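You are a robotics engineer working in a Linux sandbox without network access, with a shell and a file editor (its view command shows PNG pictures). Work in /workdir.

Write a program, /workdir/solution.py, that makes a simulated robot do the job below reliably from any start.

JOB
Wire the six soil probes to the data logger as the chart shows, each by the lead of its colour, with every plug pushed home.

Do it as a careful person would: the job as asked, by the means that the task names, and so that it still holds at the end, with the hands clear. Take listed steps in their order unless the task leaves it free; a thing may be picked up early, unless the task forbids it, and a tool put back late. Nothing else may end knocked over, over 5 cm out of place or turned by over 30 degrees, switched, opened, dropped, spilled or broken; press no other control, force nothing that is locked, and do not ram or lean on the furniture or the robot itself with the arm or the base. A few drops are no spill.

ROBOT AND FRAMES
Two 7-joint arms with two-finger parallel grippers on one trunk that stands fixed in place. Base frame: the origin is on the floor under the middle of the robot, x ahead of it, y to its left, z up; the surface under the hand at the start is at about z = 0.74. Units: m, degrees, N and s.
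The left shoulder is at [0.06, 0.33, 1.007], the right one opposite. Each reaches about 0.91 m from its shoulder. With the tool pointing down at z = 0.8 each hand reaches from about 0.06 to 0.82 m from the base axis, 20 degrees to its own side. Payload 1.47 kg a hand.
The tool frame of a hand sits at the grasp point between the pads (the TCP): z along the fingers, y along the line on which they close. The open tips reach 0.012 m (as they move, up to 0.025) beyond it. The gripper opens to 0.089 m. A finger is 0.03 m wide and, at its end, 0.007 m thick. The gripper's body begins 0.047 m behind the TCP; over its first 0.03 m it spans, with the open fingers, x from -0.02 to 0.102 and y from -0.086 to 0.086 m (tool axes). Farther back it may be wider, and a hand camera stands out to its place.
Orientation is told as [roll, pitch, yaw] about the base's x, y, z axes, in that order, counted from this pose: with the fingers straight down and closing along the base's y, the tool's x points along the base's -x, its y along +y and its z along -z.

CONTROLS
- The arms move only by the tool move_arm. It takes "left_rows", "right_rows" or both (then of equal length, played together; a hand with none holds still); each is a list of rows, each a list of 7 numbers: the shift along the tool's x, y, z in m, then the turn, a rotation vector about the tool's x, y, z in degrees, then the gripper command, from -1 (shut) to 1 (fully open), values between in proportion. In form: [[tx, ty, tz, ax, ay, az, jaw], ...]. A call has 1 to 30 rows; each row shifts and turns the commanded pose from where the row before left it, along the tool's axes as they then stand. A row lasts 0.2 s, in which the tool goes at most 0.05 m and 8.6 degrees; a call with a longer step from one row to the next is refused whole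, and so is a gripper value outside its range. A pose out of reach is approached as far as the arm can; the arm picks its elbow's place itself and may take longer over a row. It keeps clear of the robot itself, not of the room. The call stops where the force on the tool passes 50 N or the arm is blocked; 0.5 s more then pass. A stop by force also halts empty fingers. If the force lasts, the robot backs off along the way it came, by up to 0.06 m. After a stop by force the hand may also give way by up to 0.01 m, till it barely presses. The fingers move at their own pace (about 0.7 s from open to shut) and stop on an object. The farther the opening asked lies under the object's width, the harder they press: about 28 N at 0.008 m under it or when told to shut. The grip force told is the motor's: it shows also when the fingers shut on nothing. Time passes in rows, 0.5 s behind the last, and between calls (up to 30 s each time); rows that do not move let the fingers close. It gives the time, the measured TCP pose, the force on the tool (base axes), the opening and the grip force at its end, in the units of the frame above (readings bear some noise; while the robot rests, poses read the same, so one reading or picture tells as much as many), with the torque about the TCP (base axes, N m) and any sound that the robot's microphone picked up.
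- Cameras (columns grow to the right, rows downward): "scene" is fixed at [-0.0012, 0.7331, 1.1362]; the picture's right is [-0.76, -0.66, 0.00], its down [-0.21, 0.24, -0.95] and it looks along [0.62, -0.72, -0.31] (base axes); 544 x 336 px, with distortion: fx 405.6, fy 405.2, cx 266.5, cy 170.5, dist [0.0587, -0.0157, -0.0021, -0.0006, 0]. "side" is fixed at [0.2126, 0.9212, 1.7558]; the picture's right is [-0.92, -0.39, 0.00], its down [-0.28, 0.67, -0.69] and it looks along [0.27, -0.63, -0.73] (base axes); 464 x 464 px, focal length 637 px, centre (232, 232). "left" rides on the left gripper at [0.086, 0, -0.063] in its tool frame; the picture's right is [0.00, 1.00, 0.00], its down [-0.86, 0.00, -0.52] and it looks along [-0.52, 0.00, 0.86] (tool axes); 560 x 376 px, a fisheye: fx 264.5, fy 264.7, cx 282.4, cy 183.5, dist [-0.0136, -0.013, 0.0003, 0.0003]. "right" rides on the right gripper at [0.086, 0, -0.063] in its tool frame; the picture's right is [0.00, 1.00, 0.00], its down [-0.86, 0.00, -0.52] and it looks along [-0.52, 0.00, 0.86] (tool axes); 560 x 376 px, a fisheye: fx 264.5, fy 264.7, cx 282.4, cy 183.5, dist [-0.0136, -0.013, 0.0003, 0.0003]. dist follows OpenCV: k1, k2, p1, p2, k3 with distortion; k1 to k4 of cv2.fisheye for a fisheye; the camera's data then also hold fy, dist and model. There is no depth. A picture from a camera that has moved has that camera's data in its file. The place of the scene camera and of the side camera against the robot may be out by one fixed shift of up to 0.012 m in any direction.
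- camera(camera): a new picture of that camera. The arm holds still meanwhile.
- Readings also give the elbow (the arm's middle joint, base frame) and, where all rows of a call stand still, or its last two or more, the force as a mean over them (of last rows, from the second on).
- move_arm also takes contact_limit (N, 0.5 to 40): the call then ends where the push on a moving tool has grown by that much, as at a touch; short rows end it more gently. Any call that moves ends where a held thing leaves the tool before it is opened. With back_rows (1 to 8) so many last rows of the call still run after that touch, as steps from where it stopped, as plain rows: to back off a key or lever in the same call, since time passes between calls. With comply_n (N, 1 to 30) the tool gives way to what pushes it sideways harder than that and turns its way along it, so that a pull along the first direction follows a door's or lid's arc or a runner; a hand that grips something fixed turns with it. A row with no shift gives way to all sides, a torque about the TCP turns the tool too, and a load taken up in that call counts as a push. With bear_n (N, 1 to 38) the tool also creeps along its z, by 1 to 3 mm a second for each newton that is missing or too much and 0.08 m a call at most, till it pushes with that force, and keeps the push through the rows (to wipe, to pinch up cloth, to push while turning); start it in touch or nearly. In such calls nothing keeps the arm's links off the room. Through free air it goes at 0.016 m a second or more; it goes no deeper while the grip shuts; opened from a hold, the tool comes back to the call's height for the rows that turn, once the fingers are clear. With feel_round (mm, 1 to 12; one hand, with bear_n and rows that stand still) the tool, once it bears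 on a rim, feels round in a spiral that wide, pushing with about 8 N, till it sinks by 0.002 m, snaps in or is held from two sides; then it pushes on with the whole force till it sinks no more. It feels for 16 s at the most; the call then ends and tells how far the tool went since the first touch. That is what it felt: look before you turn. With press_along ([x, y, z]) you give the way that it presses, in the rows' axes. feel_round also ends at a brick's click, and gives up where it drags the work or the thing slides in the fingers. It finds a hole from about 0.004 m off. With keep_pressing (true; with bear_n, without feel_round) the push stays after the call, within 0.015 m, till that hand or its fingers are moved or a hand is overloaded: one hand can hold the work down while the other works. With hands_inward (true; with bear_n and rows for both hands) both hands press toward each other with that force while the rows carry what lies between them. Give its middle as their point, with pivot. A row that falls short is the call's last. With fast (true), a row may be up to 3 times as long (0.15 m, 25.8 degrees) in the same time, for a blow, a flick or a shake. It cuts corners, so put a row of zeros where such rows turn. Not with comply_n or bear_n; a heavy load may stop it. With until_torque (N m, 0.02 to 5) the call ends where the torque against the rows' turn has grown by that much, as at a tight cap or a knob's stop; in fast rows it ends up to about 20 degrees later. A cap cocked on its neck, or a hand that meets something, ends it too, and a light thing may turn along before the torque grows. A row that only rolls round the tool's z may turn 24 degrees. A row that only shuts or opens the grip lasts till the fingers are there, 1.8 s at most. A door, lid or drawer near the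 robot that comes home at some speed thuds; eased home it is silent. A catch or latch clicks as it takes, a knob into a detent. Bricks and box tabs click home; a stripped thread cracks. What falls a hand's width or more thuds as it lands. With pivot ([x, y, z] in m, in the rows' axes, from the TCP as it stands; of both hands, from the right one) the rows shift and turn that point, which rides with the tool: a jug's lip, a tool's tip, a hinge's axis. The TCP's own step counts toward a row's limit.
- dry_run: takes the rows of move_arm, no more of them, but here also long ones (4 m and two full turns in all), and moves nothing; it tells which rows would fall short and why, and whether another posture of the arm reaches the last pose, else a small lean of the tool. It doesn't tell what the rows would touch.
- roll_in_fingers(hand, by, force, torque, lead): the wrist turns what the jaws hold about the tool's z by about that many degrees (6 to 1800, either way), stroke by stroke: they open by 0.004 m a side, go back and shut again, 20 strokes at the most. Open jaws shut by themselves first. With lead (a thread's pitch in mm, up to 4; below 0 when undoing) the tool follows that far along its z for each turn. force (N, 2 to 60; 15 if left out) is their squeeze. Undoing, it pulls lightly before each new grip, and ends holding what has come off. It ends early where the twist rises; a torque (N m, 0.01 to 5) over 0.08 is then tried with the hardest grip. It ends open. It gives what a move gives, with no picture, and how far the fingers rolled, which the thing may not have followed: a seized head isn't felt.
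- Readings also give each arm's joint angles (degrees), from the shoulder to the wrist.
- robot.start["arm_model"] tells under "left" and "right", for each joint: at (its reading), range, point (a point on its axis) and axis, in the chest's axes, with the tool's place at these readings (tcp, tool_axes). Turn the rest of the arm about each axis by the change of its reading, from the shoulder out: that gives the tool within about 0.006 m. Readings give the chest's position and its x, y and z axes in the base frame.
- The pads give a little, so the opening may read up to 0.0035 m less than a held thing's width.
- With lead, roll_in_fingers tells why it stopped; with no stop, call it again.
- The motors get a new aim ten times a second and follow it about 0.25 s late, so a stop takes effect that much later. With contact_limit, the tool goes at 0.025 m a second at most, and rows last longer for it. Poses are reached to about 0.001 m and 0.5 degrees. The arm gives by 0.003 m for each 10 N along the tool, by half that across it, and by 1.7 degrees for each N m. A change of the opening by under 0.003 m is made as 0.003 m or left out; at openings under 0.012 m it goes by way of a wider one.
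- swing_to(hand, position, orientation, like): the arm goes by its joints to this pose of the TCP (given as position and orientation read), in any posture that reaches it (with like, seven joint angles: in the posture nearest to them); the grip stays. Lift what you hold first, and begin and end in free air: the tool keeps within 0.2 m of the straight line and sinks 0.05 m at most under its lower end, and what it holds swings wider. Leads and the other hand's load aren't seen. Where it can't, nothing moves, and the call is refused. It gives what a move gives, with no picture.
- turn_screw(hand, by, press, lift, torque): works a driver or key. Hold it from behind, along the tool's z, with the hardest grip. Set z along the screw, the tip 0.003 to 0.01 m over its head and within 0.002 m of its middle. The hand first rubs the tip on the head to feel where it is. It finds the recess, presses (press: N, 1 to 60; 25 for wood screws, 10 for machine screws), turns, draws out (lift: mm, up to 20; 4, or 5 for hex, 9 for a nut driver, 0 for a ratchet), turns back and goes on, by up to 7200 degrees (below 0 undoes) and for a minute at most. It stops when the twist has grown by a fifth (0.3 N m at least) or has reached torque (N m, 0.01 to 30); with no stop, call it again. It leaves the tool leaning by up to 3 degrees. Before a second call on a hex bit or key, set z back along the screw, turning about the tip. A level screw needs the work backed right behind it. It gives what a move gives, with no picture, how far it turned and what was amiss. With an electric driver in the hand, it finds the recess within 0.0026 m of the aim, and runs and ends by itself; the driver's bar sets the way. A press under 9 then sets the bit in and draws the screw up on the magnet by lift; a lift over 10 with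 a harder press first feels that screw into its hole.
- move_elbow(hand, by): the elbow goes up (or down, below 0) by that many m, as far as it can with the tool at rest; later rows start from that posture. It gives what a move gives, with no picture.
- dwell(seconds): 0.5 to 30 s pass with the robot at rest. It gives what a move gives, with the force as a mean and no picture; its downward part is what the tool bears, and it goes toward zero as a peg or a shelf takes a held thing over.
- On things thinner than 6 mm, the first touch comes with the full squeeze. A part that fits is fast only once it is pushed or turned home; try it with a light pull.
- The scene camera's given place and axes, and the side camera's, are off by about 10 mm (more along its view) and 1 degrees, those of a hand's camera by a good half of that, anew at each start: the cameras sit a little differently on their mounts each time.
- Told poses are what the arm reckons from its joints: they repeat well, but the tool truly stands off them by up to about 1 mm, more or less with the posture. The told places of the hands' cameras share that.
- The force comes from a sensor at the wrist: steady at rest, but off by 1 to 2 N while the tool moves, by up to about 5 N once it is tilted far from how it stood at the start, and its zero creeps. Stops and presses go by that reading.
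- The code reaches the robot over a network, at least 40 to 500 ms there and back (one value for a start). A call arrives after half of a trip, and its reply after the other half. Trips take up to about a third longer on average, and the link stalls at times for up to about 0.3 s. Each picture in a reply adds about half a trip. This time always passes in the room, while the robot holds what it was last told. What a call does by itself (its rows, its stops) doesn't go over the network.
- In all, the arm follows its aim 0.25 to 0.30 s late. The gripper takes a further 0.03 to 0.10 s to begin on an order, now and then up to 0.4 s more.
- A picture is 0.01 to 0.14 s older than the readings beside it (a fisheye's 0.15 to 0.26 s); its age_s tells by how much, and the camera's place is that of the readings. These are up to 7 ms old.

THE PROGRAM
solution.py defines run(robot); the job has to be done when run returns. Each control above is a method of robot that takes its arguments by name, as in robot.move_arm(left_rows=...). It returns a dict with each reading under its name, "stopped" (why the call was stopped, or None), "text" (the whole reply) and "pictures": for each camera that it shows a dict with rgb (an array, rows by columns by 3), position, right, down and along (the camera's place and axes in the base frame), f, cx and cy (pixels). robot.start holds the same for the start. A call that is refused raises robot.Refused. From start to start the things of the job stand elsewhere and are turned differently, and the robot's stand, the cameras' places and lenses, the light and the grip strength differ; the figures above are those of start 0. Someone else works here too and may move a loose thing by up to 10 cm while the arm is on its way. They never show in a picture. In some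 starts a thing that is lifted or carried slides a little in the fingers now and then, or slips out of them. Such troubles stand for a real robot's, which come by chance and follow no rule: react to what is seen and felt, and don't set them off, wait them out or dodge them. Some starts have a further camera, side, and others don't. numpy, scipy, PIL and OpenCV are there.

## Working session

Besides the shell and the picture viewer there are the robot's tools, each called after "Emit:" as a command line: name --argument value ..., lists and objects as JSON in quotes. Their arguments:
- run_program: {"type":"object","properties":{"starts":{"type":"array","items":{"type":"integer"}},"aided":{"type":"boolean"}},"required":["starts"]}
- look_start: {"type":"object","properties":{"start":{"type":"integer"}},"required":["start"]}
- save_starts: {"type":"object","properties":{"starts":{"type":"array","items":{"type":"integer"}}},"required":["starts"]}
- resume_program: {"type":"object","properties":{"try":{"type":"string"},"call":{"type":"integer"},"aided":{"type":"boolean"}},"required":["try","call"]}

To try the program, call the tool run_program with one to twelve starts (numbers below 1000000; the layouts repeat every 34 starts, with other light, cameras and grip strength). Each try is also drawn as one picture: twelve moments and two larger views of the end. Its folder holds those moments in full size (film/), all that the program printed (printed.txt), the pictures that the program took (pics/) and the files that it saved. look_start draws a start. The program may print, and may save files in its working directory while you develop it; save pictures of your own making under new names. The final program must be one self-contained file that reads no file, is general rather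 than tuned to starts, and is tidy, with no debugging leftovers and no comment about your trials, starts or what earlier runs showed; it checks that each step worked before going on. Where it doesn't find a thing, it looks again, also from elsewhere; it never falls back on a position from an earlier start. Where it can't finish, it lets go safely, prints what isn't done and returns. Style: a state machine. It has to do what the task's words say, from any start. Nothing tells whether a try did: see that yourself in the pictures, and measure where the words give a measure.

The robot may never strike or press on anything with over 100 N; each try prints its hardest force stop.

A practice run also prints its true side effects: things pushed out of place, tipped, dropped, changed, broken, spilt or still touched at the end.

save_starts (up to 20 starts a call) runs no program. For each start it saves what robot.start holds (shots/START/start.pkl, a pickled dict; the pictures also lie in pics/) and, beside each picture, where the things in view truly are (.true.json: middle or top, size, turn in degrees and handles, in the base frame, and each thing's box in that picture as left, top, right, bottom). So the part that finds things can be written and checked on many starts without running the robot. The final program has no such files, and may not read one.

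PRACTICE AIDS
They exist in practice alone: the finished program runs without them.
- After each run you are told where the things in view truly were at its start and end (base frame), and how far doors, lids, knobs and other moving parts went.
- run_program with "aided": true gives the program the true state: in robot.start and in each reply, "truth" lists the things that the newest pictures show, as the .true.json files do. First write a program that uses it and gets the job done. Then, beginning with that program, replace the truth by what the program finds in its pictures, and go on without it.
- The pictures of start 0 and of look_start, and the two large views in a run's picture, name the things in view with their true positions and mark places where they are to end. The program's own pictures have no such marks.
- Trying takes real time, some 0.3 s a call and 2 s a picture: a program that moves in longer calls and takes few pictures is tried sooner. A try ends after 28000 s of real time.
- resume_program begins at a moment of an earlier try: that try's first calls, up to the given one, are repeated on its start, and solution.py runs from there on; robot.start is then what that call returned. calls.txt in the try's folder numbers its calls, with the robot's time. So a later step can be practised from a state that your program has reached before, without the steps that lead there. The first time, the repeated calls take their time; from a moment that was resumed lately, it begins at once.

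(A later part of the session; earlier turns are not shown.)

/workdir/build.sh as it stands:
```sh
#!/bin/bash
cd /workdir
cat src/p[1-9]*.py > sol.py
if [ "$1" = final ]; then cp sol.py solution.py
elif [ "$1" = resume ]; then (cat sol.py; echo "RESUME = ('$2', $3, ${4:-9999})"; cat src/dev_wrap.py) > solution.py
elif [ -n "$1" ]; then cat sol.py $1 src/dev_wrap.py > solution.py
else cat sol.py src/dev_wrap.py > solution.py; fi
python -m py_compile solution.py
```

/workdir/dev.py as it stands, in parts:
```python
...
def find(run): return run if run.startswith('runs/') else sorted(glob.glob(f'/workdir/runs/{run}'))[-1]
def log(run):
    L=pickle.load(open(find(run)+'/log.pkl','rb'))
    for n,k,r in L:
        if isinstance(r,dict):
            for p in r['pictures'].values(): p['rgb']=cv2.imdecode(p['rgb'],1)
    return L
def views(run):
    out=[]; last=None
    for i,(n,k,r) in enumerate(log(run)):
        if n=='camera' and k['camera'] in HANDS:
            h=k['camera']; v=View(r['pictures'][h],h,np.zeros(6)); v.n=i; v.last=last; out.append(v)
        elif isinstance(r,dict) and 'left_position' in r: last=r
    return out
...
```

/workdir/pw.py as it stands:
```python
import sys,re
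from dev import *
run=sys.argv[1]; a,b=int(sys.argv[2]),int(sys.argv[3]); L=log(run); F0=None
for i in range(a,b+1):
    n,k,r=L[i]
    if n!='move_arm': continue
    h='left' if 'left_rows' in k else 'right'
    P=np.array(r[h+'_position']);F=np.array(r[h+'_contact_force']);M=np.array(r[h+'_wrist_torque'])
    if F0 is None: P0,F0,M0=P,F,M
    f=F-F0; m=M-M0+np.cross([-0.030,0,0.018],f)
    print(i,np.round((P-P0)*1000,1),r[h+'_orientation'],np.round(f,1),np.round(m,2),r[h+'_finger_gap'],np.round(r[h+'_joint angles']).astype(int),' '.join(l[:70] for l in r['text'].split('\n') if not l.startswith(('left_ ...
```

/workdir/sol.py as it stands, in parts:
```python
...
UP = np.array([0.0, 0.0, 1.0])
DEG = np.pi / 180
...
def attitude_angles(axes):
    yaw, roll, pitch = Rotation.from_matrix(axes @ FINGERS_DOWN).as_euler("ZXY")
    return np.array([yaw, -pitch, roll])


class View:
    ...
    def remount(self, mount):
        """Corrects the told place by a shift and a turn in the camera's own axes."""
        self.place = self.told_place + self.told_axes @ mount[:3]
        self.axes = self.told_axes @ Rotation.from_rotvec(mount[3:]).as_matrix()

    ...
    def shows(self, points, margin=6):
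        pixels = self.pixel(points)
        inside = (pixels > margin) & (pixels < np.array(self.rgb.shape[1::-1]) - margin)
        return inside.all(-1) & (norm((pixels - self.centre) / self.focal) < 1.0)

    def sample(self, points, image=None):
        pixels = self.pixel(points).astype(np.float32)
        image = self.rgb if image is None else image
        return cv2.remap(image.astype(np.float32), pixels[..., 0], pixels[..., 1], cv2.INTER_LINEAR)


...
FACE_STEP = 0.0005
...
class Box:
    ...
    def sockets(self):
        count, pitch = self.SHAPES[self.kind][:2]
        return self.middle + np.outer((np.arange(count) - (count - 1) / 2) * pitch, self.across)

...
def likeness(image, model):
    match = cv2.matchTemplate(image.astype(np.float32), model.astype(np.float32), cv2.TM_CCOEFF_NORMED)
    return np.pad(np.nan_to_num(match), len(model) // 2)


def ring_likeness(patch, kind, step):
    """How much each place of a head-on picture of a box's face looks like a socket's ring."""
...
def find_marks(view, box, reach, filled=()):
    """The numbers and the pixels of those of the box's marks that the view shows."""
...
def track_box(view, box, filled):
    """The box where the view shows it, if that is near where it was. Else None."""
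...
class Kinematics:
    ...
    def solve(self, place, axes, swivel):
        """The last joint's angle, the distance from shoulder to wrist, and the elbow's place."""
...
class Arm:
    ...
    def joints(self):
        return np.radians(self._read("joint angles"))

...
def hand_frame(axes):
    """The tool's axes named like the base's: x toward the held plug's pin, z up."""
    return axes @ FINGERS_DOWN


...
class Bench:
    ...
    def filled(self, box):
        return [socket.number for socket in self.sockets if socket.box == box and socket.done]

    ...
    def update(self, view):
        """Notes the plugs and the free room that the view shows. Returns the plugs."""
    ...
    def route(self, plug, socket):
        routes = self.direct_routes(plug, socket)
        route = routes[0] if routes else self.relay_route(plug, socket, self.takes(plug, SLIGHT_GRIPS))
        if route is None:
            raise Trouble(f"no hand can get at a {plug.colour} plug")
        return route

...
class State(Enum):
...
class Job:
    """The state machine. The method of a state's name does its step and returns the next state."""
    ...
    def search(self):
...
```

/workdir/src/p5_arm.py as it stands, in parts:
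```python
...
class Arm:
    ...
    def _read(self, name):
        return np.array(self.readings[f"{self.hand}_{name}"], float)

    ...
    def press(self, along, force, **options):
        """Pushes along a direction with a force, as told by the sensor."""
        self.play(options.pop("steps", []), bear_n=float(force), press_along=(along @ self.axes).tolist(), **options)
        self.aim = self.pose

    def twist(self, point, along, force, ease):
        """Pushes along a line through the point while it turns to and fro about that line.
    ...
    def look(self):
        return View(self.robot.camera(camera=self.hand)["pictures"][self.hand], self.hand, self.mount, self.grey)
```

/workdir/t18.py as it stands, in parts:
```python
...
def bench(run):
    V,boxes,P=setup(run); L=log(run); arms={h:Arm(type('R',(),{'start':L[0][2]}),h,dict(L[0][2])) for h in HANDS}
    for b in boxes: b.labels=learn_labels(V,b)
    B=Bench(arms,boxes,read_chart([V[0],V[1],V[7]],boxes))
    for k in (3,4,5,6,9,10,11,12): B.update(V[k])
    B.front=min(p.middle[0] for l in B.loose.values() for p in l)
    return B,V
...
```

View /workdir/v/b.png

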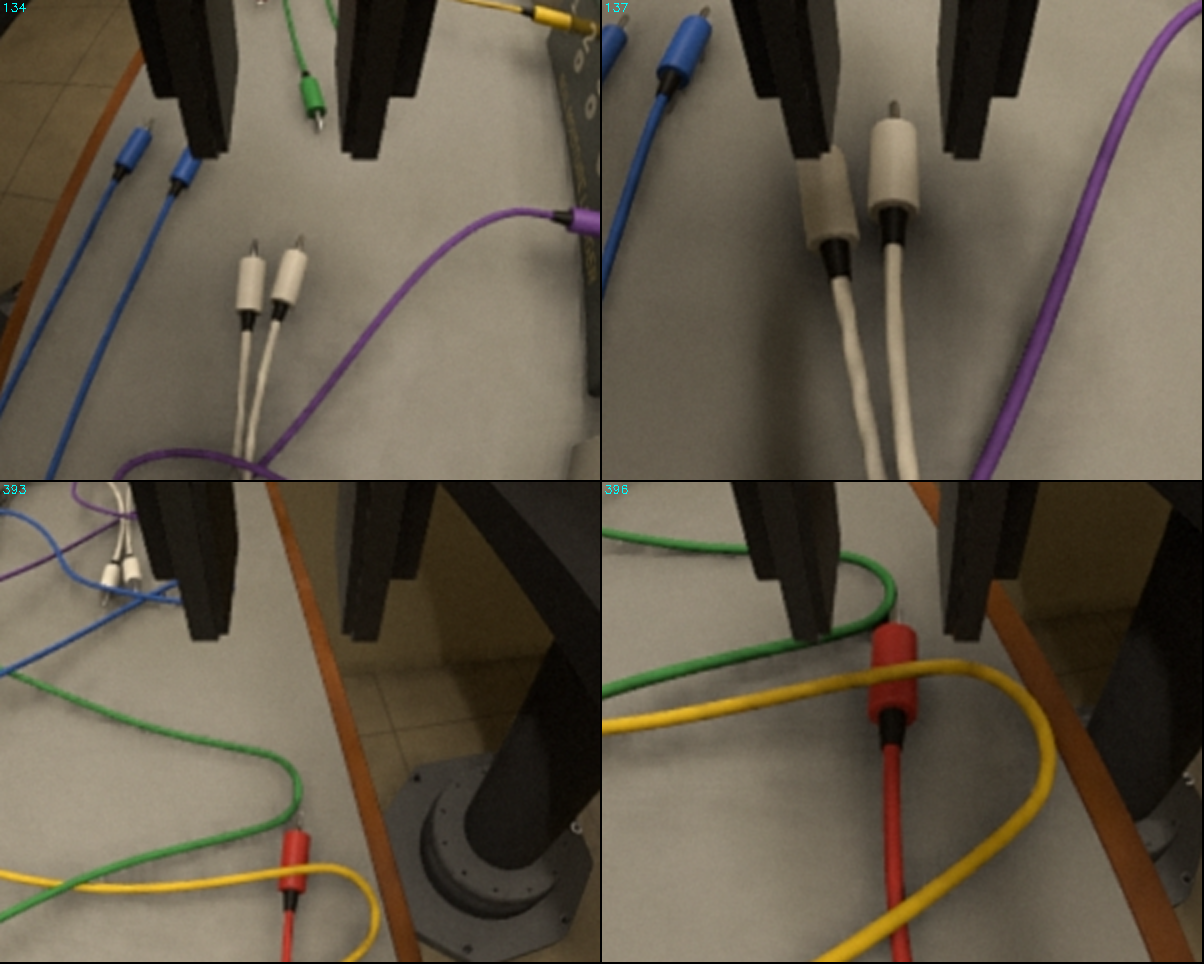

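View /workdir/v/a.png

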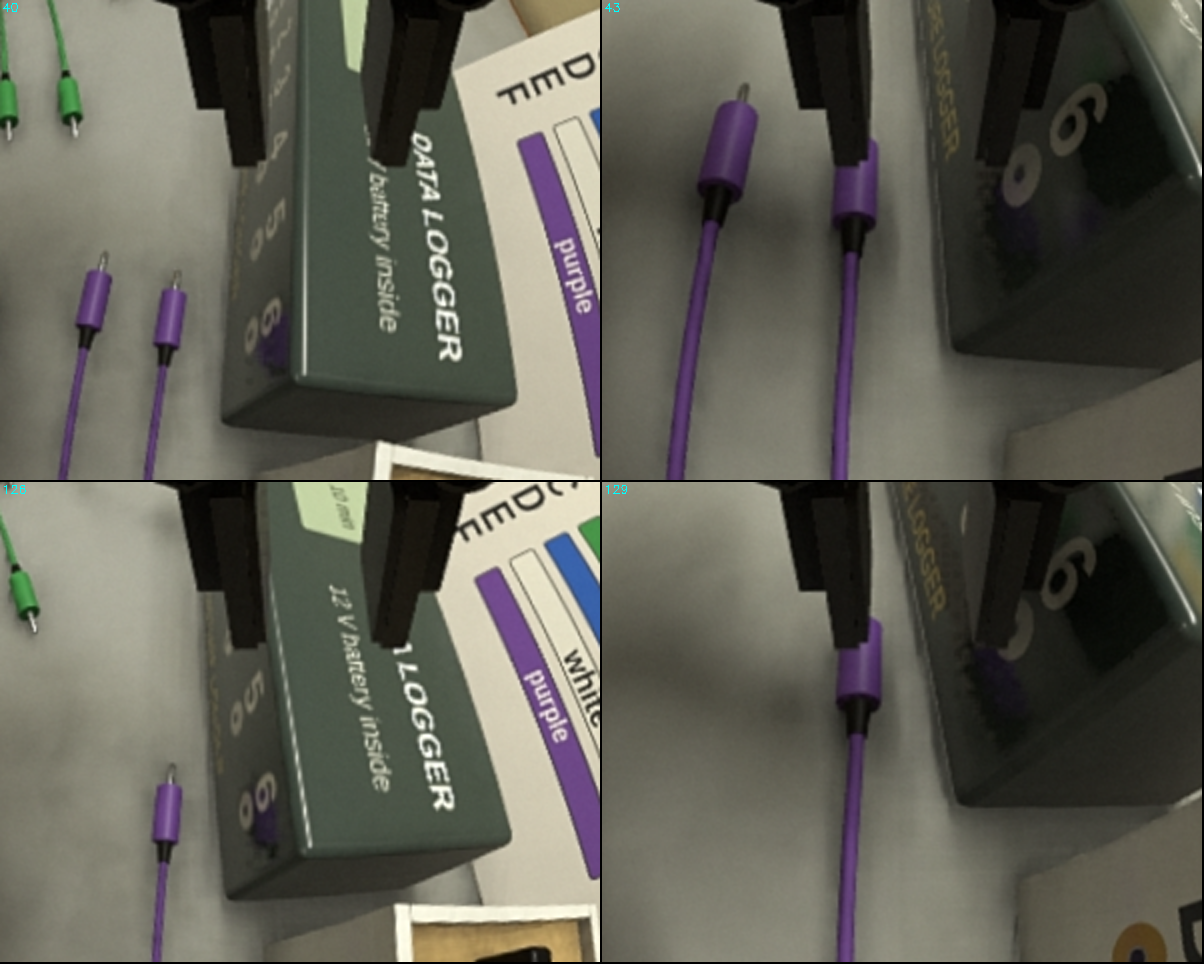

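```bash
cd /workdir && python pw.py 055_start29 178 190 | cut -c1-190; echo; python pw.py 055_start25 261 272 | cut -c1-190; echo;  python pw.py 055_start0 233 245 | cut -c1-190
```

```text
178 [0. 0. 0.] [0.1, -6.9, -1.3] [0. 0. 0.] [0. 0. 0.] 0.0128 [  69   49  -32   80   24   53 -146] right joints allow a turn about the tool's z of: [340.0, -60.0]
179 [13.3 -0.9 -0.7] [1.0, -6.5, -0.7] [-2.  -1.1 -0.6] [-0.01  0.06 -0.01] 0.0128 [  65   50  -30   78   23   53 -147] right joints allow a turn about the tool's z of: [340.0, -60.0] the ri
180 [14.4 -0.6 -0.9] [1.0, -6.2, -1.1] [-9.1 -4.   2.1] [0.01 0.04 0.  ] 0.0128 [  63   50  -27   77   21   53 -145] right joints allow a turn about the tool's z of: [340.0, -60.0]
181 [14.7 -0.8 -1. ] [0.9, -6.1, -0.7] [-9.2 -3.2  2.1] [-0.01  0.12  0.04] 0.0128 [  62   50  -25   77   19   53 -145] right joints allow a turn about the tool's z of: [340.0, -60.0]
182 [15.1 -0.5 -1. ] [0.8, -6.0, -0.6] [-11.4  -3.1   2.5] [-0.02  0.08  0.02] 0.0128 [  60   49  -23   77   17   53 -144] right joints allow a turn about the tool's z of: [340.0, -60.0]
183 [15.4 -0.6 -1.1] [0.9, -6.0, -0.6] [-10.4  -1.7   2.9] [-0.03  0.1   0.  ] 0.0128 [  59   49  -21   77   15   52 -143] right joints allow a turn about the tool's z of: [340.0, -60.0]
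184 [15.6 -0.7 -1.2] [1.2, -6.0, -0.6] [-10.3  -0.7   2.6] [0.01 0.1  0.04] 0.0128 [  57   48  -19   77   13   52 -142] right joints allow a turn about the tool's z of: [340.0, -60.0]
185 [15.6 -1.  -1.1] [1.2, -6.0, -0.4] [-11.1  -1.9   4.2] [0.01 0.11 0.02] 0.0128 [  56   48  -17   77   11   52 -141] right joints allow a turn about the tool's z of: [340.0, -60.0]
186 [15.8 -1.  -1.2] [1.1, -6.1, -0.6] [-9.8 -0.6  3.4] [0.02 0.21 0.04] 0.0128 [  55   48  -15   77   10   51 -140] right joints allow a turn about the tool's z of: [340.0, -60.0]
187 [16.7 -1.1 -1.3] [1.2, -6.0, -0.6] [-11.7  -1.3   4.6] [-0.01  0.33  0.04] 0.0128 [  53   48  -13   77    8   51 -139] right joints allow a turn about the tool's z of: [340.0, -60.0]
188 [17.8 -0.9 -1.4] [0.9, -6.0, -0.4] [-12.4  -0.6   5.4] [ 0.02  0.3  -0.03] 0.0128 [  52   48  -11   77    6   52 -138] right joints allow a turn about the tool's z of: [340.0, -60.0]
189 [17.5 -1.  -1.1] [1.2, -6.4, -0.8] [ 0.4  0.  -0.8] [ 0.    0.12 -0.04] 0.0128 [  52   47  -11   78    6   51 -138] right joints allow a turn about the tool's z of: [340.0, -60.0] stoppe
190 [17.3 -0.9 -1.3] [0.9, -6.9, -0.7] [-0.1  0.  -0.3] [0.01 0.14 0.02] 0.0128 [  52   47  -12   78    5   50 -138] right joints allow a turn about the tool's z of: [340.0, -60.0] stopped i

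261 [0. 0. 0.] [-0.1, -12.1, -1.5] [0. 0. 0.] [0. 0. 0.] 0.0127 [  55   53  -21   70   10   51 -141] right joints allow a turn about the tool's z of: [330.0, -50.0]
262 [13.3 -1.8 -2.4] [-1.1, -11.3, -0.7] [-0.1  0.5 -0.7] [0.02 0.05 0.02] 0.0127 [  53   56  -20   63   10   54 -142] right joints allow a turn about the tool's z of: [330.0, -40.0] the rig
263 [21.8  5.4 -0.1] [-11.2, -11.1, 1.5] [-9.6 -9.5  5.7] [1.17 0.21 0.5 ] 0.0127 [  48   76  -21   26    4   79 -138] right hand out of reach, approached as far as the arm can: row 6 (row  
264 [25.5  4.9 -2.4] [-9.8, -10.6, 1.5] [-17.7  -5.3   3.9] [ 0.48 -0.13  0.47] 0.0127 [  48   76  -19   26    4   78 -139] right hand out of reach, approached as far as the arm can: row 4 (
265 [23.6  4.9 -2.5] [-10.0, -10.9, 1.2] [-5.8 -1.6  1.9] [-0.01  0.04 -0.04] 0.0127 [  49   72  -20   33    4   75 -138] right joints allow a turn about the tool's z of: [320.0, -40.0] stop
266 [25.3  5.6 -2.1] [-9.9, -11.1, 1.2] [-0.5  1.2  0. ] [-0.03 -0.05 -0.04] 0.0127 [  48   73  -19   30    4   76 -138] right joints allow a turn about the tool's z of: [320.0, -40.0] stopp
267 [24.3  5.6 -2.2] [-10.1, -11.0, 1.0] [-2.5 -0.9  0.7] [ 0.49  0.25 -0.04] 0.0127 [  48   74  -19   30    4   76 -138] right joints allow a turn about the tool's z of: [320.0, -40.0] stop
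268 [24.4  5.6 -2.2] [-10.0, -10.8, 1.0] [-4.3  0.7  0.6] [-0.03 -0.03 -0.06] 0.0127 [  48   74  -19   29    4   77 -138] right joints allow a turn about the tool's z of: [320.0, -40.0] stop
269 [24.6  5.7 -2. ] [-10.0, -10.8, 0.9] [0.1 0.1 0.1] [-0.03  0.    0.02] 0.0216 [  48   75  -19   27    4   78 -138] right joints allow a turn about the tool's z of: [320.0, -40.0]
270 [28.  -0.2 38.5] [-10.2, -11.5, 1.0] [ 0.1 -0.4  0.5] [0.07 0.04 0.04] 0.0216 [  47   74  -19   22    3   83 -139] right hand out of reach, approached as far as the arm can: row 2 (row  
271 [26.2  0.  47.5] [-10.2, -11.5, 1.0] [ 0.2 -0.2  0.1] [0.   0.03 0.03] 0.0216 [  47   72  -18   25    2   82 -139] right hand out of reach, approached as far as the arm can: row 1 (row  
272 [25.2 -1.3 59.9] [-10.1, -11.6, 1.0] [ 0.1 -0.3 -0.1] [0.03 0.01 0.04] 0.0216 [  46   74  -18   18    2   86 -139] right hand out of reach, approached as far as the arm can: row 1 (row  

233 [0. 0. 0.] [-0.3, -12.0, -1.3] [0. 0. 0.] [0. 0. 0.] 0.0127 [  56   58  -33   65   25   54 -153] right joints allow a turn about the tool's z of: [340.0, -40.0]
234 [14.4 -0.5 -3.6] [-2.4, -11.0, -0.1] [-0.1  0.5 -0.9] [0.03 0.04 0.02] 0.0127 [  52   63  -31   55   22   60 -152] right joints allow a turn about the tool's z of: [340.0, -30.0] the rig
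235 [14.5  2.4 -3.7] [-11.0, -10.4, 1.4] [-9.9 -3.3  2.2] [ 0.05 -0.   -0.05] 0.0127 [  47   75  -31   30   16   76 -146] right hand out of reach, approached as far as the arm can: row 6 (ro
236 [14.5  2.4 -3.7] [-11.0, -10.3, 1.4] [-10.9  -3.6   2.3] [ 0.03  0.02 -0.05] 0.0127 [  46   76  -31   28   16   77 -146] right hand out of reach, approached as far as the arm can: row 1 
237 [14.5  2.4 -3.7] [-11.0, -10.3, 1.4] [-10.8  -3.7   2.1] [ 0.06  0.01 -0.05] 0.0127 [  46   76  -31   28   16   77 -146] right hand out of reach, approached as far as the arm can: row 1 
238 [14.5  2.4 -3.7] [-11.0, -10.3, 1.4] [-10.7  -3.5   2.1] [ 0.04  0.01 -0.06] 0.0127 [  46   76  -31   28   16   77 -146] right hand out of reach, approached as far as the arm can: row 1 
239 [14.5  2.4 -3.7] [-11.0, -10.3, 1.4] [-10.9  -3.5   2.2] [ 0.03 -0.01 -0.04] 0.0127 [  46   76  -31   28   16   77 -146] right hand out of reach, approached as far as the arm can: row 1 
240 [15.2  2.5 -4. ] [-10.8, -10.3, 1.0] [-12.7  -3.7   3.7] [ 0.02  0.01 -0.05] 0.0127 [  45   77  -30   26   15   78 -145] right hand out of reach, approached as far as the arm can: row 4 
241 [15.9  2.4 -4.4] [-10.7, -10.3, 1.5] [-11.2  -2.2   3. ] [ 0.02  0.02 -0.07] 0.0127 [  46   76  -29   28   14   77 -145] right hand out of reach, approached as far as the arm can: row 5 
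242 [16.3  2.4 -4.8] [-10.6, -10.4, 1.3] [-9.8 -0.2  2. ] [ 0.04  0.09 -0.16] 0.0127 [  46   75  -29   29   13   76 -145] right hand out of reach, approached as far as the arm can: row 4 (ro
243 [17.   1.9 -4.5] [-10.3, -10.1, 1.4] [-14.1  -1.9   3.2] [ 0.04  0.03 -0.07] 0.0127 [  44   77  -27   26   12   77 -145] right hand out of reach, approached as far as the arm can: row 5 
244 [15.3  2.2 -4.8] [-10.5, -10.3, 1.3] [-5.2 -1.4  1.2] [ 0.02 -0.01 -0.02] 0.0127 [  46   74  -28   31   12   75 -145] right joints allow a turn about the tool's z of: [320.0, -30.0] stop
245 [15.2  1.9 -4.4] [-10.4, -10.4, 1.4] [-4.8 -1.2  0.4] [ 0.04 -0.03 -0.  ] 0.0127 [  46   73  -27   34   12   74 -145] right joints allow a turn about the tool's z of: [320.0, -30.0] stop
```

```bash
cd /workdir && cat > pushes.py <<'E'
import sys,re
from dev import *
for run in sys.argv[1:]:
    txt=open(find(run)+'/out.txt').read().split('\n'); L=log(run); n=0; cur=None; out=[]
    for l in txt:
        m=re.match(r'  #(\d+)',l)
        if m: n=int(m.group(1))
        if l.startswith(' == GRIP'): g=re.search(r'> (\S+) (\w)\w+ sw (\S+) grip (.*?) roll (\S+)',l).groups()
        if l.startswith(' == '):
            if cur is not None:
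                ks=[i for i in range(cur+1,n+1) if L[i][0]=='move_arm']; k=L[ks[0]][1]; h='left' if 'left_rows' in k else 'right'
                r0=L[cur-1][2] if L[cur-1][0]=='move_arm' else L[cur][2]; P0=np.array(L[cur][2][h+'_position']); F0=np.array(r0[h+'_contact_force']); M0=np.array(r0[h+'_wrist_torque'])
                adv=[(np.array(L[i][2][h+'_position'])-P0)[0]*1000 for i in ks]
                i=ks[-2] if len(ks)>1 else ks[-1]
                f=np.array(L[i][2][h+'_contact_force'])-F0; m=np.array(L[i][2][h+'_wrist_torque'])-M0+np.cross([-0.030,0,0.018],f)
                print(run[-3:],cur,*g,'SNAP' if 'snap' in L[ks[-1]][2]['text'] else 'no  ',' '.join(f'{a:.1f}' for a in adv),'|',np.round(f,1),np.round(m,2), 'q4',round(L[i][2][h+'_joint angles'][3]))
                cur=None
            if l.startswith(' == PUSH'): cur=n
E
python pushes.py 055_start0 055_start25 055_start29
```

```text
rt0 53 2.2 r -60 (7, -7, 9) 0 SNAP 1.9 2.4 6.4 | [-8.7  1.7  2.5] [-0.01  0.09 -0.06] q4 99
rt0 78 0.1 l -60 (7, 0, 9) 0 SNAP 2.0 3.9 6.0 | [-7.4 -2.8  2.4] [-0.01  0.03  0.07] q4 99
rt0 101 1.4 l 10 (7, 0, 9) 0 SNAP 1.5 3.0 5.9 | [-7.6  0.8  2.4] [ 0.03 -0.06  0.01] q4 72
rt0 124 1.0 l -60 (7, 0, 9) 0 SNAP 1.7 2.3 6.3 | [-8.8 -0.5  2.7] [ 0.03  0.02 -0.  ] q4 89
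rt0 168 0.0 l -60 (7, 0, 9) 0 SNAP 0.4 1.0 1.3 3.1 5.1 | [-7.6 -3.4  2.9] [ 0.1  -0.02  0.09] q4 101
rt0 210 0.2 l 10 (12, 0, 9) 0 SNAP 2.8 3.9 8.0 | [-8.9 -1.3  0.7] [-0.07  0.    0.09] q4 101
rt0 234 1.3 r -25 (12, 0, 9) 0 no   0.1 0.1 0.1 0.1 0.1 0.8 1.5 1.9 2.6 | [-9.8 -0.2  2. ] [ 0.04  0.09 -0.16] q4 29
rt0 269 1.3 l 10 (7, 0, 9) 0 SNAP 1.4 5.4 | [-9.4  2.2  4.2] [0.04 0.04 0.  ] q4 82
rt0 304 1.2 l 10 (7, 0, 9) 0 SNAP 1.2 1.9 2.4 5.5 | [-9.6  0.7  2.9] [0.12 0.07 0.02] q4 87
rt0 337 2.0 l 10 (12, 0, 9) 0 no   0.0 0.1 0.1 0.2 0.2 0.2 0.2 0.2 0.2 | [-8.4  4.   1.3] [ 0.04 -0.   -0.02] q4 28
rt0 370 2.0 r -25 (7, 0, 9) -7 SNAP 1.5 2.5 4.1 7.6 | [-6.9  0.8  2.7] [-0.05 -0.   -0.04] q4 82
t25 69 2.1 r -60 (7, 0, 9) 0 SNAP 1.2 1.7 2.1 2.7 3.1 4.6 7.2 | [-10.1   1.9   4. ] [-0.06 -0.07 -0.08] q4 117
t25 115 0.2 l -60 (7, 0, 9) 0 SNAP 1.0 2.1 2.8 3.7 6.9 | [-11.6  -0.6   3.4] [ 0.   -0.07  0.03] q4 112
t25 157 2.2 r -60 (7, 0, 9) 0 SNAP 1.5 2.7 5.6 | [-6.6  0.6  3. ] [-0.05  0.04 -0.05] q4 115
t25 181 0.1 l -60 (7, 0, 9) 0 SNAP 0.9 4.3 | [-8.5  0.1  2.4] [-0.    0.02  0.03] q4 116
t25 203 2.0 r -60 (7, 0, 9) 7 SNAP 1.7 2.3 6.2 | [-9.9  1.2  2.6] [-0.01  0.03 -0.05] q4 106
t25 241 1.3 r -25 (7, 0, 9) -7 SNAP 2.1 6.2 | [-9.8 -1.1  3.2] [-0.02  0.03 -0.06] q4 79
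t25 262 1.0 r -25 (12, 0, 9) 0 no   8.5 12.2 | [-9.6 -9.5  5.7] [1.17 0.21 0.5 ] q4 26
t25 299 1.2 l 10 (7, 0, 9) 0 SNAP 1.4 2.0 5.8 | [-9.2  2.   3.6] [0.   0.12 0.04] q4 86
t25 336 1.5 l 10 (7, 0, 9) 0 SNAP 2.4 6.5 | [-10.6   5.2   4.1] [ 0.04 -0.03  0.  ] q4 62
t25 357 1.4 l 10 (7, 0, 9) 0 SNAP 2.2 2.7 4.0 7.6 | [-9.   2.6  3. ] [-0.03  0.19 -0.01] q4 72
t29 70 1.0 l -60 (7, 0, 9) 0 SNAP 1.8 3.3 6.5 | [-8.1 -0.6  2.7] [-0.02  0.01 -0.01] q4 122
t29 93 2.1 l 10 (7, 0, 9) 0 SNAP 1.8 2.6 4.1 7.0 | [-8.7  2.8  2.7] [-0.03  0.13 -0.02] q4 83
t29 117 2.2 r -60 (12, 0, 9) 0 SNAP 2.1 2.7 6.5 | [-8.7  1.5  1.3] [ 0.03  0.12 -0.  ] q4 125
t29 155 0.2 l -60 (7, 0, 9) 0 SNAP 0.8 1.7 4.3 | [-10.2  -1.3   2.9] [ 0.03  0.1  -0.01] q4 114
t29 179 1.3 r -25 (7, 0, 9) 0 no   1.1 1.4 1.8 2.1 2.3 2.3 2.5 3.4 4.5 | [-11.7  -1.3   4.6] [-0.01  0.33  0.04] q4 77
t29 229 1.1 l -60 (7, 0, 9) 0 no   5.0 8.5 12.0 | [-6.9  0.8  2.3] [ 0.07  0.05 -0.01] q4 120
t29 254 1.1 l -60 (7, 0, 9) 0 no   4.4 8.4 12.6 | [-8.4  2.   2.7] [-0.04 -0.04 -0.04] q4 118
t29 278 1.1 l -60 (7, 0, 9) 0 no   4.8 8.0 9.7 | [-7.   2.5  3.5] [-0.02  0.05 -0.08] q4 115
t29 301 1.1 l -60 (7, 0, 9) 0 no   3.6 5.1 8.1 11.5 | [-9.8  2.7  3.9] [ 0.01  0.04 -0.1 ] q4 114
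t29 345 0.1 l -60 (7, 0, 9) 0 SNAP 1.5 1.8 2.2 2.5 2.9 5.6 7.2 | [-8.3  0.4  1.9] [ 0.01  0.01 -0.02] q4 112
t29 391 2.0 l 10 (7, 0, 9) 0 SNAP 1.3 1.7 4.6 | [-8.7  4.1  4. ] [-0.05  0.05 -0.06] q4 95
t29 413 1.2 l 10 (12, 0, 9) 0 no   2.2 4.4 6.0 9.0 11.3 | [-9.1  3.3  4.4] [ 0.    0.23 -0.03] q4 121
t29 438 1.2 l 10 (7, 0, 9) 7 no   2.1 3.8 4.9 6.9 8.8 11.5 | [-7.6  3.   3.9] [ 0.1   0.22 -0.07] q4 113
```

```bash
cd /workdir && cat > x_low.py <<'E'
RESUME = ('055_start29', 229, 1)
def _push(self):
    arm, n = self.arm, self.route.socket.box
    box = self.bench.boxes[n]
    start, arm.heard = arm.place, ""
    pin = start + hand_frame(arm.axes) @ self.held.tip
    def where():
        b = track_box(arm.look(), self.bench.boxes[n], self.bench.filled(n) + [self.route.socket.number])
        if b is None: return None
        self.bench.boxes[n] = b
        return (b.sockets[self.route.socket.number] - box.sockets[self.route.socket.number]) * 1000, round((b.yaw - box.yaw) / DEG, 2)
    print("x box", where())
    global TWIST
    TWIST = (8, 8, -8, -8, -8, -8, 8, 8) * 3
    for force in (4, 5, 5, 6, 6, 6, 7, 7, 7, 8, 8, 9):
        load = arm.force - self.unloaded
        ease = (load @ box.across) * box.across + (load[2] - 1.5) * UP
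        arm.twist(pin, box.inward, force - self.unloaded @ box.inward, np.clip(ease / 3500, -0.001, 0.001))
        print("x", force, np.round((arm.place - start) * 1000, 1), np.round(arm.force - self.unloaded, 1), where(), arm.heard)
        if "snap" in arm.heard or (arm.place - start) @ box.inward > 0.02: break
    return State.END
Job.push = _push
E
./build.sh x_low.py
```

```text
(no output)
```

Emit:
resume_program --try "055_start29" --call 229

```text
start 29: the program ran to its end; ended at 608 s after 19 calls; force stops 0; side effects: red lead b is still touched; picture: runs/056_start29/film.png
truly, at the start (base frame, m): probe lead middle [0.387, 0.315, 0.744]; probe plug middle [0.321, 0.168, 0.746], turned 4.0 degrees; probe plug middle [0.361, 0.156, 0.746], turned 19.0 degrees; probe lead middle [0.466, 0.474, 0.743]; probe plug middle [0.433, 0.317, 0.747], turned -45.0 degrees; probe plug middle [0.471, 0.314, 0.746], turned 132.0 degrees; probe lead middle [0.38, 0.313, 0.744]; probe plug middle [0.433, 0.164, 0.746], turned -158.0 degrees; probe plug middle [0.469, 0.177, 0.746], turned -158.0 degrees; probe lead middle [0.377, -0.094, 0.743]; probe plug middle [0.337, 0.068, 0.746], turned -172.0 degrees; probe plug middle [0.375, 0.06, 0.746], turned 6.0 degrees; probe lead middle [0.446, -0.118, 0.742]; probe plug middle [0.419, 0.041, 0.746], turned 127.0 degrees; probe plug middle [0.456, 0.043, 0.746], turned 25.0 degrees; probe lead middle [0.52, -0.099, 0.742]
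truly, at the end (base frame, m): probe lead middle [0.418, 0.314, 0.75]; probe plug middle [0.321, 0.166, 0.747], turned -5.0 degrees; probe plug middle [0.581, 0.223, 0.784], turned 99.0 degrees; probe lead middle [0.486, 0.396, 0.751]; probe plug middle [0.493, 0.285, 0.747], turned -134.0 degrees; probe plug middle [0.593, 0.27, 0.785], turned 88.0 degrees; probe lead middle [0.441, 0.259, 0.758]; probe plug middle [0.573, 0.136, 0.785], turned -106.0 degrees; probe plug middle [0.598, 0.362, 0.785], turned -91.0 degrees; probe lead middle [0.377, -0.094, 0.743]; probe plug middle [0.337, 0.067, 0.746], turned -175.0 degrees; probe plug middle [0.375, 0.06, 0.746], turned 6.0 degrees; probe lead middle [0.433, -0.155, 0.75]; probe plug middle [0.42, 0.016, 0.747], turned 2.0 degrees; probe plug middle [0.562, -0.109, 0.785], turned -78.0 degrees; probe lead middle [0.502, -0.152, 0.75]
25]), np.float64(-0.75)) 
x 6 [ 7.3  0.4 -0.6] [-6.6  0.4  2.2] (array([3.1229, 1.2463, 1.0873]), np.float64(-0.97)) 
x 7 [11.6  1.1 -1. ] [-9.1  1.   2.9] (array([8.1862, 2.028 , 0.9329]), np.float64(-2.65)) 
x 7 [17.2  1.4 -1.1] [-5.7  1.7  0.1] (array([13.5929,  1.9134,  0.8601]), np.float64(-4.28)) 
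x 7 [23.3  0.7 -1. ] [-6.3  2.4 -0.1] (array([19.3712,  1.0868,  0.9314]), np.float64(-5.83)) 
 0 not done 249 calls 90 s
```

```bash
cd /workdir && grep "^x" runs/056_start29/out.txt | sed 's/array//; s/np.float64//'
```

```text
x box (([-0.3844,  0.4915,  0.6729]), (0.12))
x 4 [ 0.4  0.3 -0.1] [-3.1  0.1  1. ] (([-0.6522,  0.4009,  0.6919]), (0.18)) 
x 5 [0.9 0.2 0.2] [-2.5 -0.4 -1.2] (([-0.1269,  0.3449,  0.7048]), (-0.02)) 
x 5 [1.2 0.  0.1] [-4.3 -0.2  1.4] (([-0.2784,  0.3495,  0.9425]), (0.1)) 
x 6 [ 4.5 -0.1 -0.2] [-6.  -0.2  2.4] (([0.784 , 0.5891, 0.7639]), (-0.31)) 
x 6 [ 5.8  0.3 -0.2] [-6.9  1.   2.4] (([2.5398, 1.0767, 0.6725]), (-0.75)) 
x 6 [ 7.3  0.4 -0.6] [-6.6  0.4  2.2] (([3.1229, 1.2463, 1.0873]), (-0.97)) 
x 7 [11.6  1.1 -1. ] [-9.1  1.   2.9] (([8.1862, 2.028 , 0.9329]), (-2.65)) 
x 7 [17.2  1.4 -1.1] [-5.7  1.7  0.1] (([13.5929,  1.9134,  0.8601]), (-4.28)) 
x 7 [23.3  0.7 -1. ] [-6.3  2.4 -0.1] (([19.3712,  1.0868,  0.9314]), (-5.83)) 
```

```bash
cd /workdir && cat > x_low.py <<'E'
RESUME = ('055_start29', 229, 1)
def _push(self):
    arm, n = self.arm, self.route.socket.box
    box = self.bench.boxes[n]
    start, arm.heard = arm.place, ""
    pin = start + hand_frame(arm.axes) @ self.held.tip
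    M0 = arm._read("wrist_torque")
    def where():
        b = track_box(arm.look(), self.bench.boxes[n], self.bench.filled(n) + [self.route.socket.number])
        if b is None: return None
        self.bench.boxes[n] = b
        return np.round((b.sockets[self.route.socket.number] - box.sockets[self.route.socket.number]) * 1000, 1).tolist(), float(round((b.yaw - box.yaw) / DEG, 2))
    print("x box", where())
    T = (8, 8, -8, -8, -8, -8, 8, 8)
    for force, down, reps in [(5, 6, 1), (6, 10, 1), (6, 12, 1), (7, 12, 2), (7, 12, 2), (8, 12, 2), (8, 12, 2), (8, 14, 2), (9, 14, 2), (9, 14, 2), (10, 16, 2), (10, 16, 2), (11, 18, 2), (11, 18, 2)]:
        load = arm.force - self.unloaded
        face = pin - 0.006 * box.inward
        moment = arm._read("wrist_torque") - M0 - np.cross(face - start, load)
        ease = (load @ box.across) * box.across + (load[2] - down) * UP
        ease = np.clip(ease / 3500, -0.002, 0.002)
        turn = np.clip(10 * (moment - (moment @ box.inward) * box.inward), -1.5, 1.5)
        axes = arm.axes
        steps = [[*ease @ axes / (8 * reps), *(angle * box.inward + turn / (8 * reps)) @ axes] for angle in T * reps]
        arm.press(box.inward, force - self.unloaded @ box.inward, steps=steps, pivot=((face - start) @ axes).tolist())
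        print("x", force, down, np.round((arm.place - start) * 1000, 1), np.round(attitude_angles(arm.axes) / DEG, 1), np.round(arm.force - self.unloaded, 1), np.round(moment, 2), where(), arm.heard)
        if "snap" in arm.heard or (arm.place - start) @ box.inward > 0.02: break
    return State.END
Job.push = _push
E
./build.sh x_low.py
```

```text
(no output)
```

Emit:
resume_program --try "055_start29" --call 229

```text
start 29: the program ran to its end; ended at 602 s after 25 calls; force stops 0; side effects: red lead b is still touched; picture: runs/057_start29/film.png
truly, at the start (base frame, m): probe lead middle [0.387, 0.315, 0.744]; probe plug middle [0.321, 0.168, 0.746], turned 4.0 degrees; probe plug middle [0.361, 0.156, 0.746], turned 19.0 degrees; probe lead middle [0.466, 0.474, 0.743]; probe plug middle [0.433, 0.317, 0.747], turned -45.0 degrees; probe plug middle [0.471, 0.314, 0.746], turned 132.0 degrees; probe lead middle [0.38, 0.313, 0.744]; probe plug middle [0.433, 0.164, 0.746], turned -158.0 degrees; probe plug middle [0.469, 0.177, 0.746], turned -158.0 degrees; probe lead middle [0.377, -0.094, 0.743]; probe plug middle [0.337, 0.068, 0.746], turned -172.0 degrees; probe plug middle [0.375, 0.06, 0.746], turned 6.0 degrees; probe lead middle [0.446, -0.118, 0.742]; probe plug middle [0.419, 0.041, 0.746], turned 127.0 degrees; probe plug middle [0.456, 0.043, 0.746], turned 25.0 degrees; probe lead middle [0.52, -0.099, 0.742]
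truly, at the end (base frame, m): probe lead middle [0.415, 0.314, 0.75]; probe plug middle [0.321, 0.166, 0.747], turned -10.0 degrees; probe plug middle [0.575, 0.223, 0.783], turned -94.0 degrees; probe lead middle [0.482, 0.395, 0.75]; probe plug middle [0.492, 0.289, 0.747], turned -133.0 degrees; probe plug middle [0.586, 0.269, 0.785], turned 90.0 degrees; probe lead middle [0.44, 0.258, 0.758]; probe plug middle [0.571, 0.135, 0.785], turned -104.0 degrees; probe plug middle [0.598, 0.362, 0.785], turned -91.0 degrees; probe lead middle [0.377, -0.094, 0.743]; probe plug middle [0.337, 0.067, 0.746], turned -175.0 degrees; probe plug middle [0.375, 0.06, 0.746], turned 6.0 degrees; probe lead middle [0.433, -0.155, 0.75]; probe plug middle [0.42, 0.016, 0.747], turned 2.0 degrees; probe plug middle [0.562, -0.109, 0.785], turned -78.0 degrees; probe lead middle [0.502, -0.152, 0.75]
2.  -1.3 -0.1] [-7.8  1.9  5.8] [-0.01  0.12  0.12] ([6.1, 0.8, 0.5], -1.68) 
x 9 14 [14.2 -0.9 -9.7] [ 1.4 -2.7  0.2] [-7.9  1.6  5.7] [-0.07  0.14 -0.09] ([8.6, 1.0, 0.4], -2.29) 
x 10 16 [ 18.9  -0.6 -10.1] [ 0.9 -4.2  0.4] [-8.8  2.3  5.9] [-0.07  0.16 -0.07] ([11.6, 1.1, 0.7], -3.03) 
x 10 16 [ 22.5  -0.7 -10.7] [ 0.6 -5.6  0.4] [-7.5  2.   5.4] [-0.02  0.17 -0.03] ([14.3, 0.9, 0.8], -3.72) 
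 0 not done 255 calls 77 s
```

```bash
cd /workdir && grep "^x" runs/057_start29/out.txt
```

```text
x box ([-0.4, 0.5, 0.7], 0.12)
x 5 6 [ 0.6  0.  -0.6] [-1.5  7.3 -0.5] [-5.9 -0.5  4.5] [ 0.01 -0.01  0.01] ([-0.4, 0.5, 0.6], 0.12) 
x 6 10 [ 1.2 -0.1 -1.4] [-1.2  6.7 -0.2] [-5.2 -0.5  3.8] [-0.01  0.02  0.  ] ([-0.3, 0.3, 0.5], 0.09) 
x 6 12 [ 1.3 -0.3 -2.3] [-0.8  6.7 -0.5] [-5.8 -0.1  5.7] [-0.02 -0.01  0.05] ([-0.5, 0.7, 0.6], 0.19) 
x 7 12 [ 2.6 -0.6 -3.1] [-0.2  5.5 -0.3] [-7.3  0.   6.1] [-0.05  0.11  0.06] ([-0.2, 0.7, 0.6], -0.03) 
x 7 12 [ 3.5 -0.8 -4.5] [ 0.3  4.5 -0.3] [-5.5 -0.2  5.6] [-0.03  0.14  0.05] ([1.3, 0.3, 0.7], -0.4) 
x 8 12 [ 5.6 -0.8 -5.1] [ 0.8  2.7 -0.3] [-8.3 -0.3  7. ] [-0.05  0.26  0.05] ([2.5, 0.6, 0.6], -0.72) 
x 8 12 [ 6.6 -1.  -6.2] [ 1.   1.4 -0.2] [-9.2  1.   7.5] [0.04 0.13 0.03] ([3.0, 0.4, 0.5], -0.92) 
x 8 14 [ 8.3 -1.  -7. ] [ 1.  -0.3  0.2] [-7.4  0.5  5.4] [-0.04  0.2   0.01] ([4.0, 0.8, 0.7], -1.15) 
x 9 14 [11.2 -1.3 -8.4] [ 2.  -1.3 -0.1] [-7.8  1.9  5.8] [-0.01  0.12  0.12] ([6.1, 0.8, 0.5], -1.68) 
x 9 14 [14.2 -0.9 -9.7] [ 1.4 -2.7  0.2] [-7.9  1.6  5.7] [-0.07  0.14 -0.09] ([8.6, 1.0, 0.4], -2.29) 
x 10 16 [ 18.9  -0.6 -10.1] [ 0.9 -4.2  0.4] [-8.8  2.3  5.9] [-0.07  0.16 -0.07] ([11.6, 1.1, 0.7], -3.03) 
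x 10 16 [ 22.5  -0.7 -10.7] [ 0.6 -5.6  0.4] [-7.5  2.   5.4] [-0.02  0.17 -0.03] ([14.3, 0.9, 0.8], -3.72) 
```

```bash
cd /workdir
cat > x_low.py <<'E'
RESUME = ('055_start29', 229, 1)
def _push(self):
    arm, n = self.arm, self.route.socket.box
    box = self.bench.boxes[n]
    start, arm.heard = arm.place, ""
    pin = start + hand_frame(arm.axes) @ self.held.tip
    M0 = arm._read("wrist_torque")
    def where():
        b = track_box(arm.look(), self.bench.boxes[n], self.bench.filled(n) + [self.route.socket.number])
        if b is None: return None
        self.bench.boxes[n] = b
        return np.round((b.sockets[self.route.socket.number] - box.sockets[self.route.socket.number]) * 1000, 1).tolist(), float(round((b.yaw - box.yaw) / DEG, 2))
    print("x box", where())
    for force, tw, pitch, yaw in [(5, 0, 3, 0), (5, 0, 5, 0), (5, 0, 0, 3), (5, 0, 0, 5), (5, 0, 4, 4), (6, 0, 6, 0), (6, 0, 6, 0), (6, 0, 0, 6), (6, 6, 4, 0), (6, 6, 4, 0), (6, 6, 0, 4), (6, 0, 8, 0), (7, 0, 8, 0), (7, 0, 8, 0)]:
        load = arm.force - self.unloaded
        face = pin - 0.004 * box.inward
        moment = arm._read("wrist_torque") - M0 - np.cross(face - start, load)
        ease = (load @ box.across) * box.across + (load[2] - 2) * UP
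        ease = np.clip(ease / 3500, -0.001, 0.001)
        axes = arm.axes
        ph = np.arange(25) * 2 * np.pi / 6
        path = np.outer(np.sin(ph), tw * box.inward + pitch * box.across) + np.outer(np.sin(ph) if not pitch else np.cos(ph) * np.minimum(1, np.minimum(ph, ph[-1] - ph)), yaw * UP)
        steps = [[*ease @ axes / 24, *t @ axes] for t in np.diff(path, axis=0)]
        arm.press(box.inward, force - self.unloaded @ box.inward, steps=steps, pivot=((face - start) @ axes).tolist())
        print("x", force, tw, pitch, yaw, np.round((arm.place - start) * 1000, 1), np.round(attitude_angles(arm.axes) / DEG, 1), np.round(arm.force - self.unloaded, 1), np.round(moment, 2), where(), arm.heard)
        if "snap" in arm.heard or (arm.place - start) @ box.inward > 0.02: break
    return State.END
Job.push = _push
E
./build.sh x_low.py
```

```text
(no output)
```

Emit:
resume_program --try "055_start29" --call 229

```text
start 29: the program ran to its end; ended at 597 s after 15 calls; force stops 0; side effects: red lead b is still touched; picture: runs/058_start29/film.png
truly, at the start (base frame, m): probe lead middle [0.387, 0.315, 0.744]; probe plug middle [0.321, 0.168, 0.746], turned 4.0 degrees; probe plug middle [0.361, 0.156, 0.746], turned 19.0 degrees; probe lead middle [0.466, 0.474, 0.743]; probe plug middle [0.433, 0.317, 0.747], turned -45.0 degrees; probe plug middle [0.471, 0.314, 0.746], turned 132.0 degrees; probe lead middle [0.38, 0.313, 0.744]; probe plug middle [0.433, 0.164, 0.746], turned -158.0 degrees; probe plug middle [0.469, 0.177, 0.746], turned -158.0 degrees; probe lead middle [0.377, -0.094, 0.743]; probe plug middle [0.337, 0.068, 0.746], turned -172.0 degrees; probe plug middle [0.375, 0.06, 0.746], turned 6.0 degrees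; probe lead middle [0.446, -0.118, 0.742]; probe plug middle [0.419, 0.041, 0.746], turned 127.0 degrees; probe plug middle [0.456, 0.043, 0.746], turned 25.0 degrees; probe lead middle [0.52, -0.099, 0.742]
truly, at the end (base frame, m): probe lead middle [0.422, 0.313, 0.751]; probe plug middle [0.321, 0.167, 0.747], turned -7.0 degrees; probe plug middle [0.588, 0.224, 0.786], turned 65.0 degrees; probe lead middle [0.492, 0.395, 0.751]; probe plug middle [0.496, 0.274, 0.747], turned -141.0 degrees; probe plug middle [0.603, 0.27, 0.785], turned 86.0 degrees; probe lead middle [0.443, 0.259, 0.758]; probe plug middle [0.578, 0.137, 0.785], turned -109.0 degrees; probe plug middle [0.598, 0.362, 0.785], turned -91.0 degrees; probe lead middle [0.377, -0.094, 0.743]; probe plug middle [0.337, 0.067, 0.746], turned -175.0 degrees; probe plug middle [0.375, 0.06, 0.746], turned 6.0 degrees; probe lead middle [0.433, -0.155, 0.75]; probe plug middle [0.42, 0.016, 0.747], turned 2.0 degrees; probe plug middle [0.562, -0.109, 0.785], turned -78.0 degrees; probe lead middle [0.502, -0.152, 0.75]
[-1.4  6.9 -0.1] [-2.7  1.9 -2. ] [-0.02 -0.01  0.02] ([5.2, 1.3, 0.1], -1.75) 
x 5 0 4 4 [10.   0.6  0.7] [-1.4  6.9  2.4] [-3.   1.7 -2.1] [0.03 0.   0.04] ([9.6, 2.3, 0.6], -2.96) 
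x 6 0 6 0 [18.9  0.5  0.7] [-1.5  6.6  2.6] [-3.6  2.7 -3.3] [ 0.01  0.01 -0.02] ([18.5, 2.3, 0.7], -5.54) 
x 6 0 6 0 [28.   1.   3.5] [-1.9  6.8  2.4] [-4.4  3.  -1.8] [-0.   -0.04 -0.05] ([27.1, 1.7, 0.7], -7.66) 
 0 not done 245 calls 65 s
```

```bash
cd /workdir && grep "^x" runs/058_start29/out.txt
```

```text
x box ([-0.4, 0.5, 0.7], 0.12)
x 5 0 3 0 [ 1.8  0.4 -0.1] [-1.6  7.1 -0.3] [-5.   0.1  0.7] [ 0.01 -0.01  0.01] ([1.0, 0.7, 0.6], -0.33) 
x 5 0 5 0 [5.6 0.6 0.1] [-1.3  6.6  0.1] [-3.5  1.9 -1.6] [ 0.01 -0.03  0.04] ([4.5, 1.7, 0.5], -1.49) 
x 5 0 0 3 [5.6 1.  0.2] [-1.7  6.6 -0.2] [-5.3  1.4 -0.3] [-0.   -0.    0.04] ([4.6, 1.5, 0.7], -1.51) 
x 5 0 0 5 [5.7 0.8 0. ] [-1.4  6.9 -0.1] [-2.7  1.9 -2. ] [-0.02 -0.01  0.02] ([5.2, 1.3, 0.1], -1.75) 
x 5 0 4 4 [10.   0.6  0.7] [-1.4  6.9  2.4] [-3.   1.7 -2.1] [0.03 0.   0.04] ([9.6, 2.3, 0.6], -2.96) 
x 6 0 6 0 [18.9  0.5  0.7] [-1.5  6.6  2.6] [-3.6  2.7 -3.3] [ 0.01  0.01 -0.02] ([18.5, 2.3, 0.7], -5.54) 
x 6 0 6 0 [28.   1.   3.5] [-1.9  6.8  2.4] [-4.4  3.  -1.8] [-0.   -0.04 -0.05] ([27.1, 1.7, 0.7], -7.66) 
```

```bash
cd /workdir
cat > snapl.py <<'E'
import sys, types, pickle, zlib, io
from dev import *
import sol
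def load(run, call):
    g = dict(vars(sol)); g['__name__'] = 'sol'
    src = open('/workdir/src/dev_wrap.py').read().split('_step = Job.step')[0]
    exec(src, g)
    class R: Refused = Exception
    return g['_unsnap'](R(), run, call)
E
cat > t20.py <<'E'
from snapl import *
for run, calls in (('055_start36', (93,)), ('055_start25', (379, 396)), ('055_start0', (190,)), ('055_start29', (326,))):
    V = {v.n: v for v in views(run)}
    for c in calls:
        job, st = load(run, c - 1); arm = job.arm; v = V[c]; v.remount(arm.mount); s = job.route.socket; box = job.bench.boxes[s.box]
        out = []
        for i, (place, model) in enumerate(zip(box.marks, [None] * 3 + box.labels)):
            pts = box.face(place, 0.004 + 0.0125); patch = v.sample(pts)
            m = ring_likeness(patch, box.kind, FACE_STEP) if model is None else likeness(patch.mean(2), model)
            out.append(f'{m.max():.2f}' + ('' if v.shows(place) else '*'))
        print(run, c, s.box, s.number, job.bench.filled(s.box), out, find_marks(v, box, 0.014, job.bench.filled(s.box))[0])
L = log('055_start25'); job, st = load('055_start25', 262); arm = job.arm
for c in (261, 262, 263, 264, 272):
    arm.readings.update(L[c][2]); print(c, arm.model.solve(*arm.pose, arm.swivel)[1], arm.swivel / DEG, arm.joints[3] / DEG)
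print(arm.model.upper_arm, arm.model.forearm, arm.model.hand_length, L[0][2]['arm_model']['right']['range'])
E
python t20.py; grep "== PLAN" runs/055_start0/out.txt | sed -n '1p;$p'; grep "== PLAN" runs/055_start25/out.txt | sed -n '1p;$p'; grep "== PLAN" runs/055_start29/out.txt | awk '{print $7,$8,$10}' | uniq
```

```text
055_start36 93 2 1 [2] ['0.38', '0.39', '0.20', '0.21', '0.68', '0.51'] []
055_start25 379 0 0 [1, 2] ['0.24', '0.42', '0.13', '0.21', '0.20', '0.00'] []
055_start25 396 0 0 [1, 2] ['0.22', '0.42', '0.10', '0.19', '0.21', '0.00'] []
055_start0 190 0 2 [0, 1] ['0.55', '0.49', '0.67', '0.92', '0.29', '0.73'] [3]
055_start29 326 0 1 [2] ['0.95', '0.46', '0.16', '0.22', '0.81', '0.32'] [0]
261 0.5957582928726072 -14.999999999999998 69.6
262 0.6090501176030195 -14.999999999999998 63.4
263 0.6484219504584842 -35.0 25.9
264 0.6487001804510704 -55.0 26.0
272 0.6489496720578537 29.999999999999996 18.3
0.29767235343578685 0.3512145498125042 0.24683053433635535 [[-175.0, 175.0], [-116.0, 118.0], [-175.0, 175.0], [-3.0, 181.0], [-175.0, 175.0], [-95.0, 178.0], [-175.0, 175.0]]
 == PLAN [0.6737 0.3745 0.7857 20.5] [0.6985 0.0982 0.7853 -1.1] [0.6740 -0.1704 0.7848 -9.2] (cpu 17)
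 == PLAN [0.6743 0.3752 0.7854 20.4] [0.6993 0.0983 0.7853 -1.1] [0.6745 -0.1703 0.7848 -9.3] (cpu 136)
 == PLAN [0.6043 0.2677 0.7842 7.6] [0.6484 0.0068 0.7844 -1.7] [0.6246 -0.2631 0.7845 -11.1] (cpu 16)
 == PLAN [0.6050 0.2681 0.7846 7.8] [0.6531 0.0109 0.7844 -4.1] [0.6246 -0.2623 0.7860 -11.1] (cpu 73)
[0.5779 0.1541 -1.4]
[0.5782 0.1551 -1.6]
[0.5779 0.1544 -1.4]
[0.5966 0.1601 -10.7]
```

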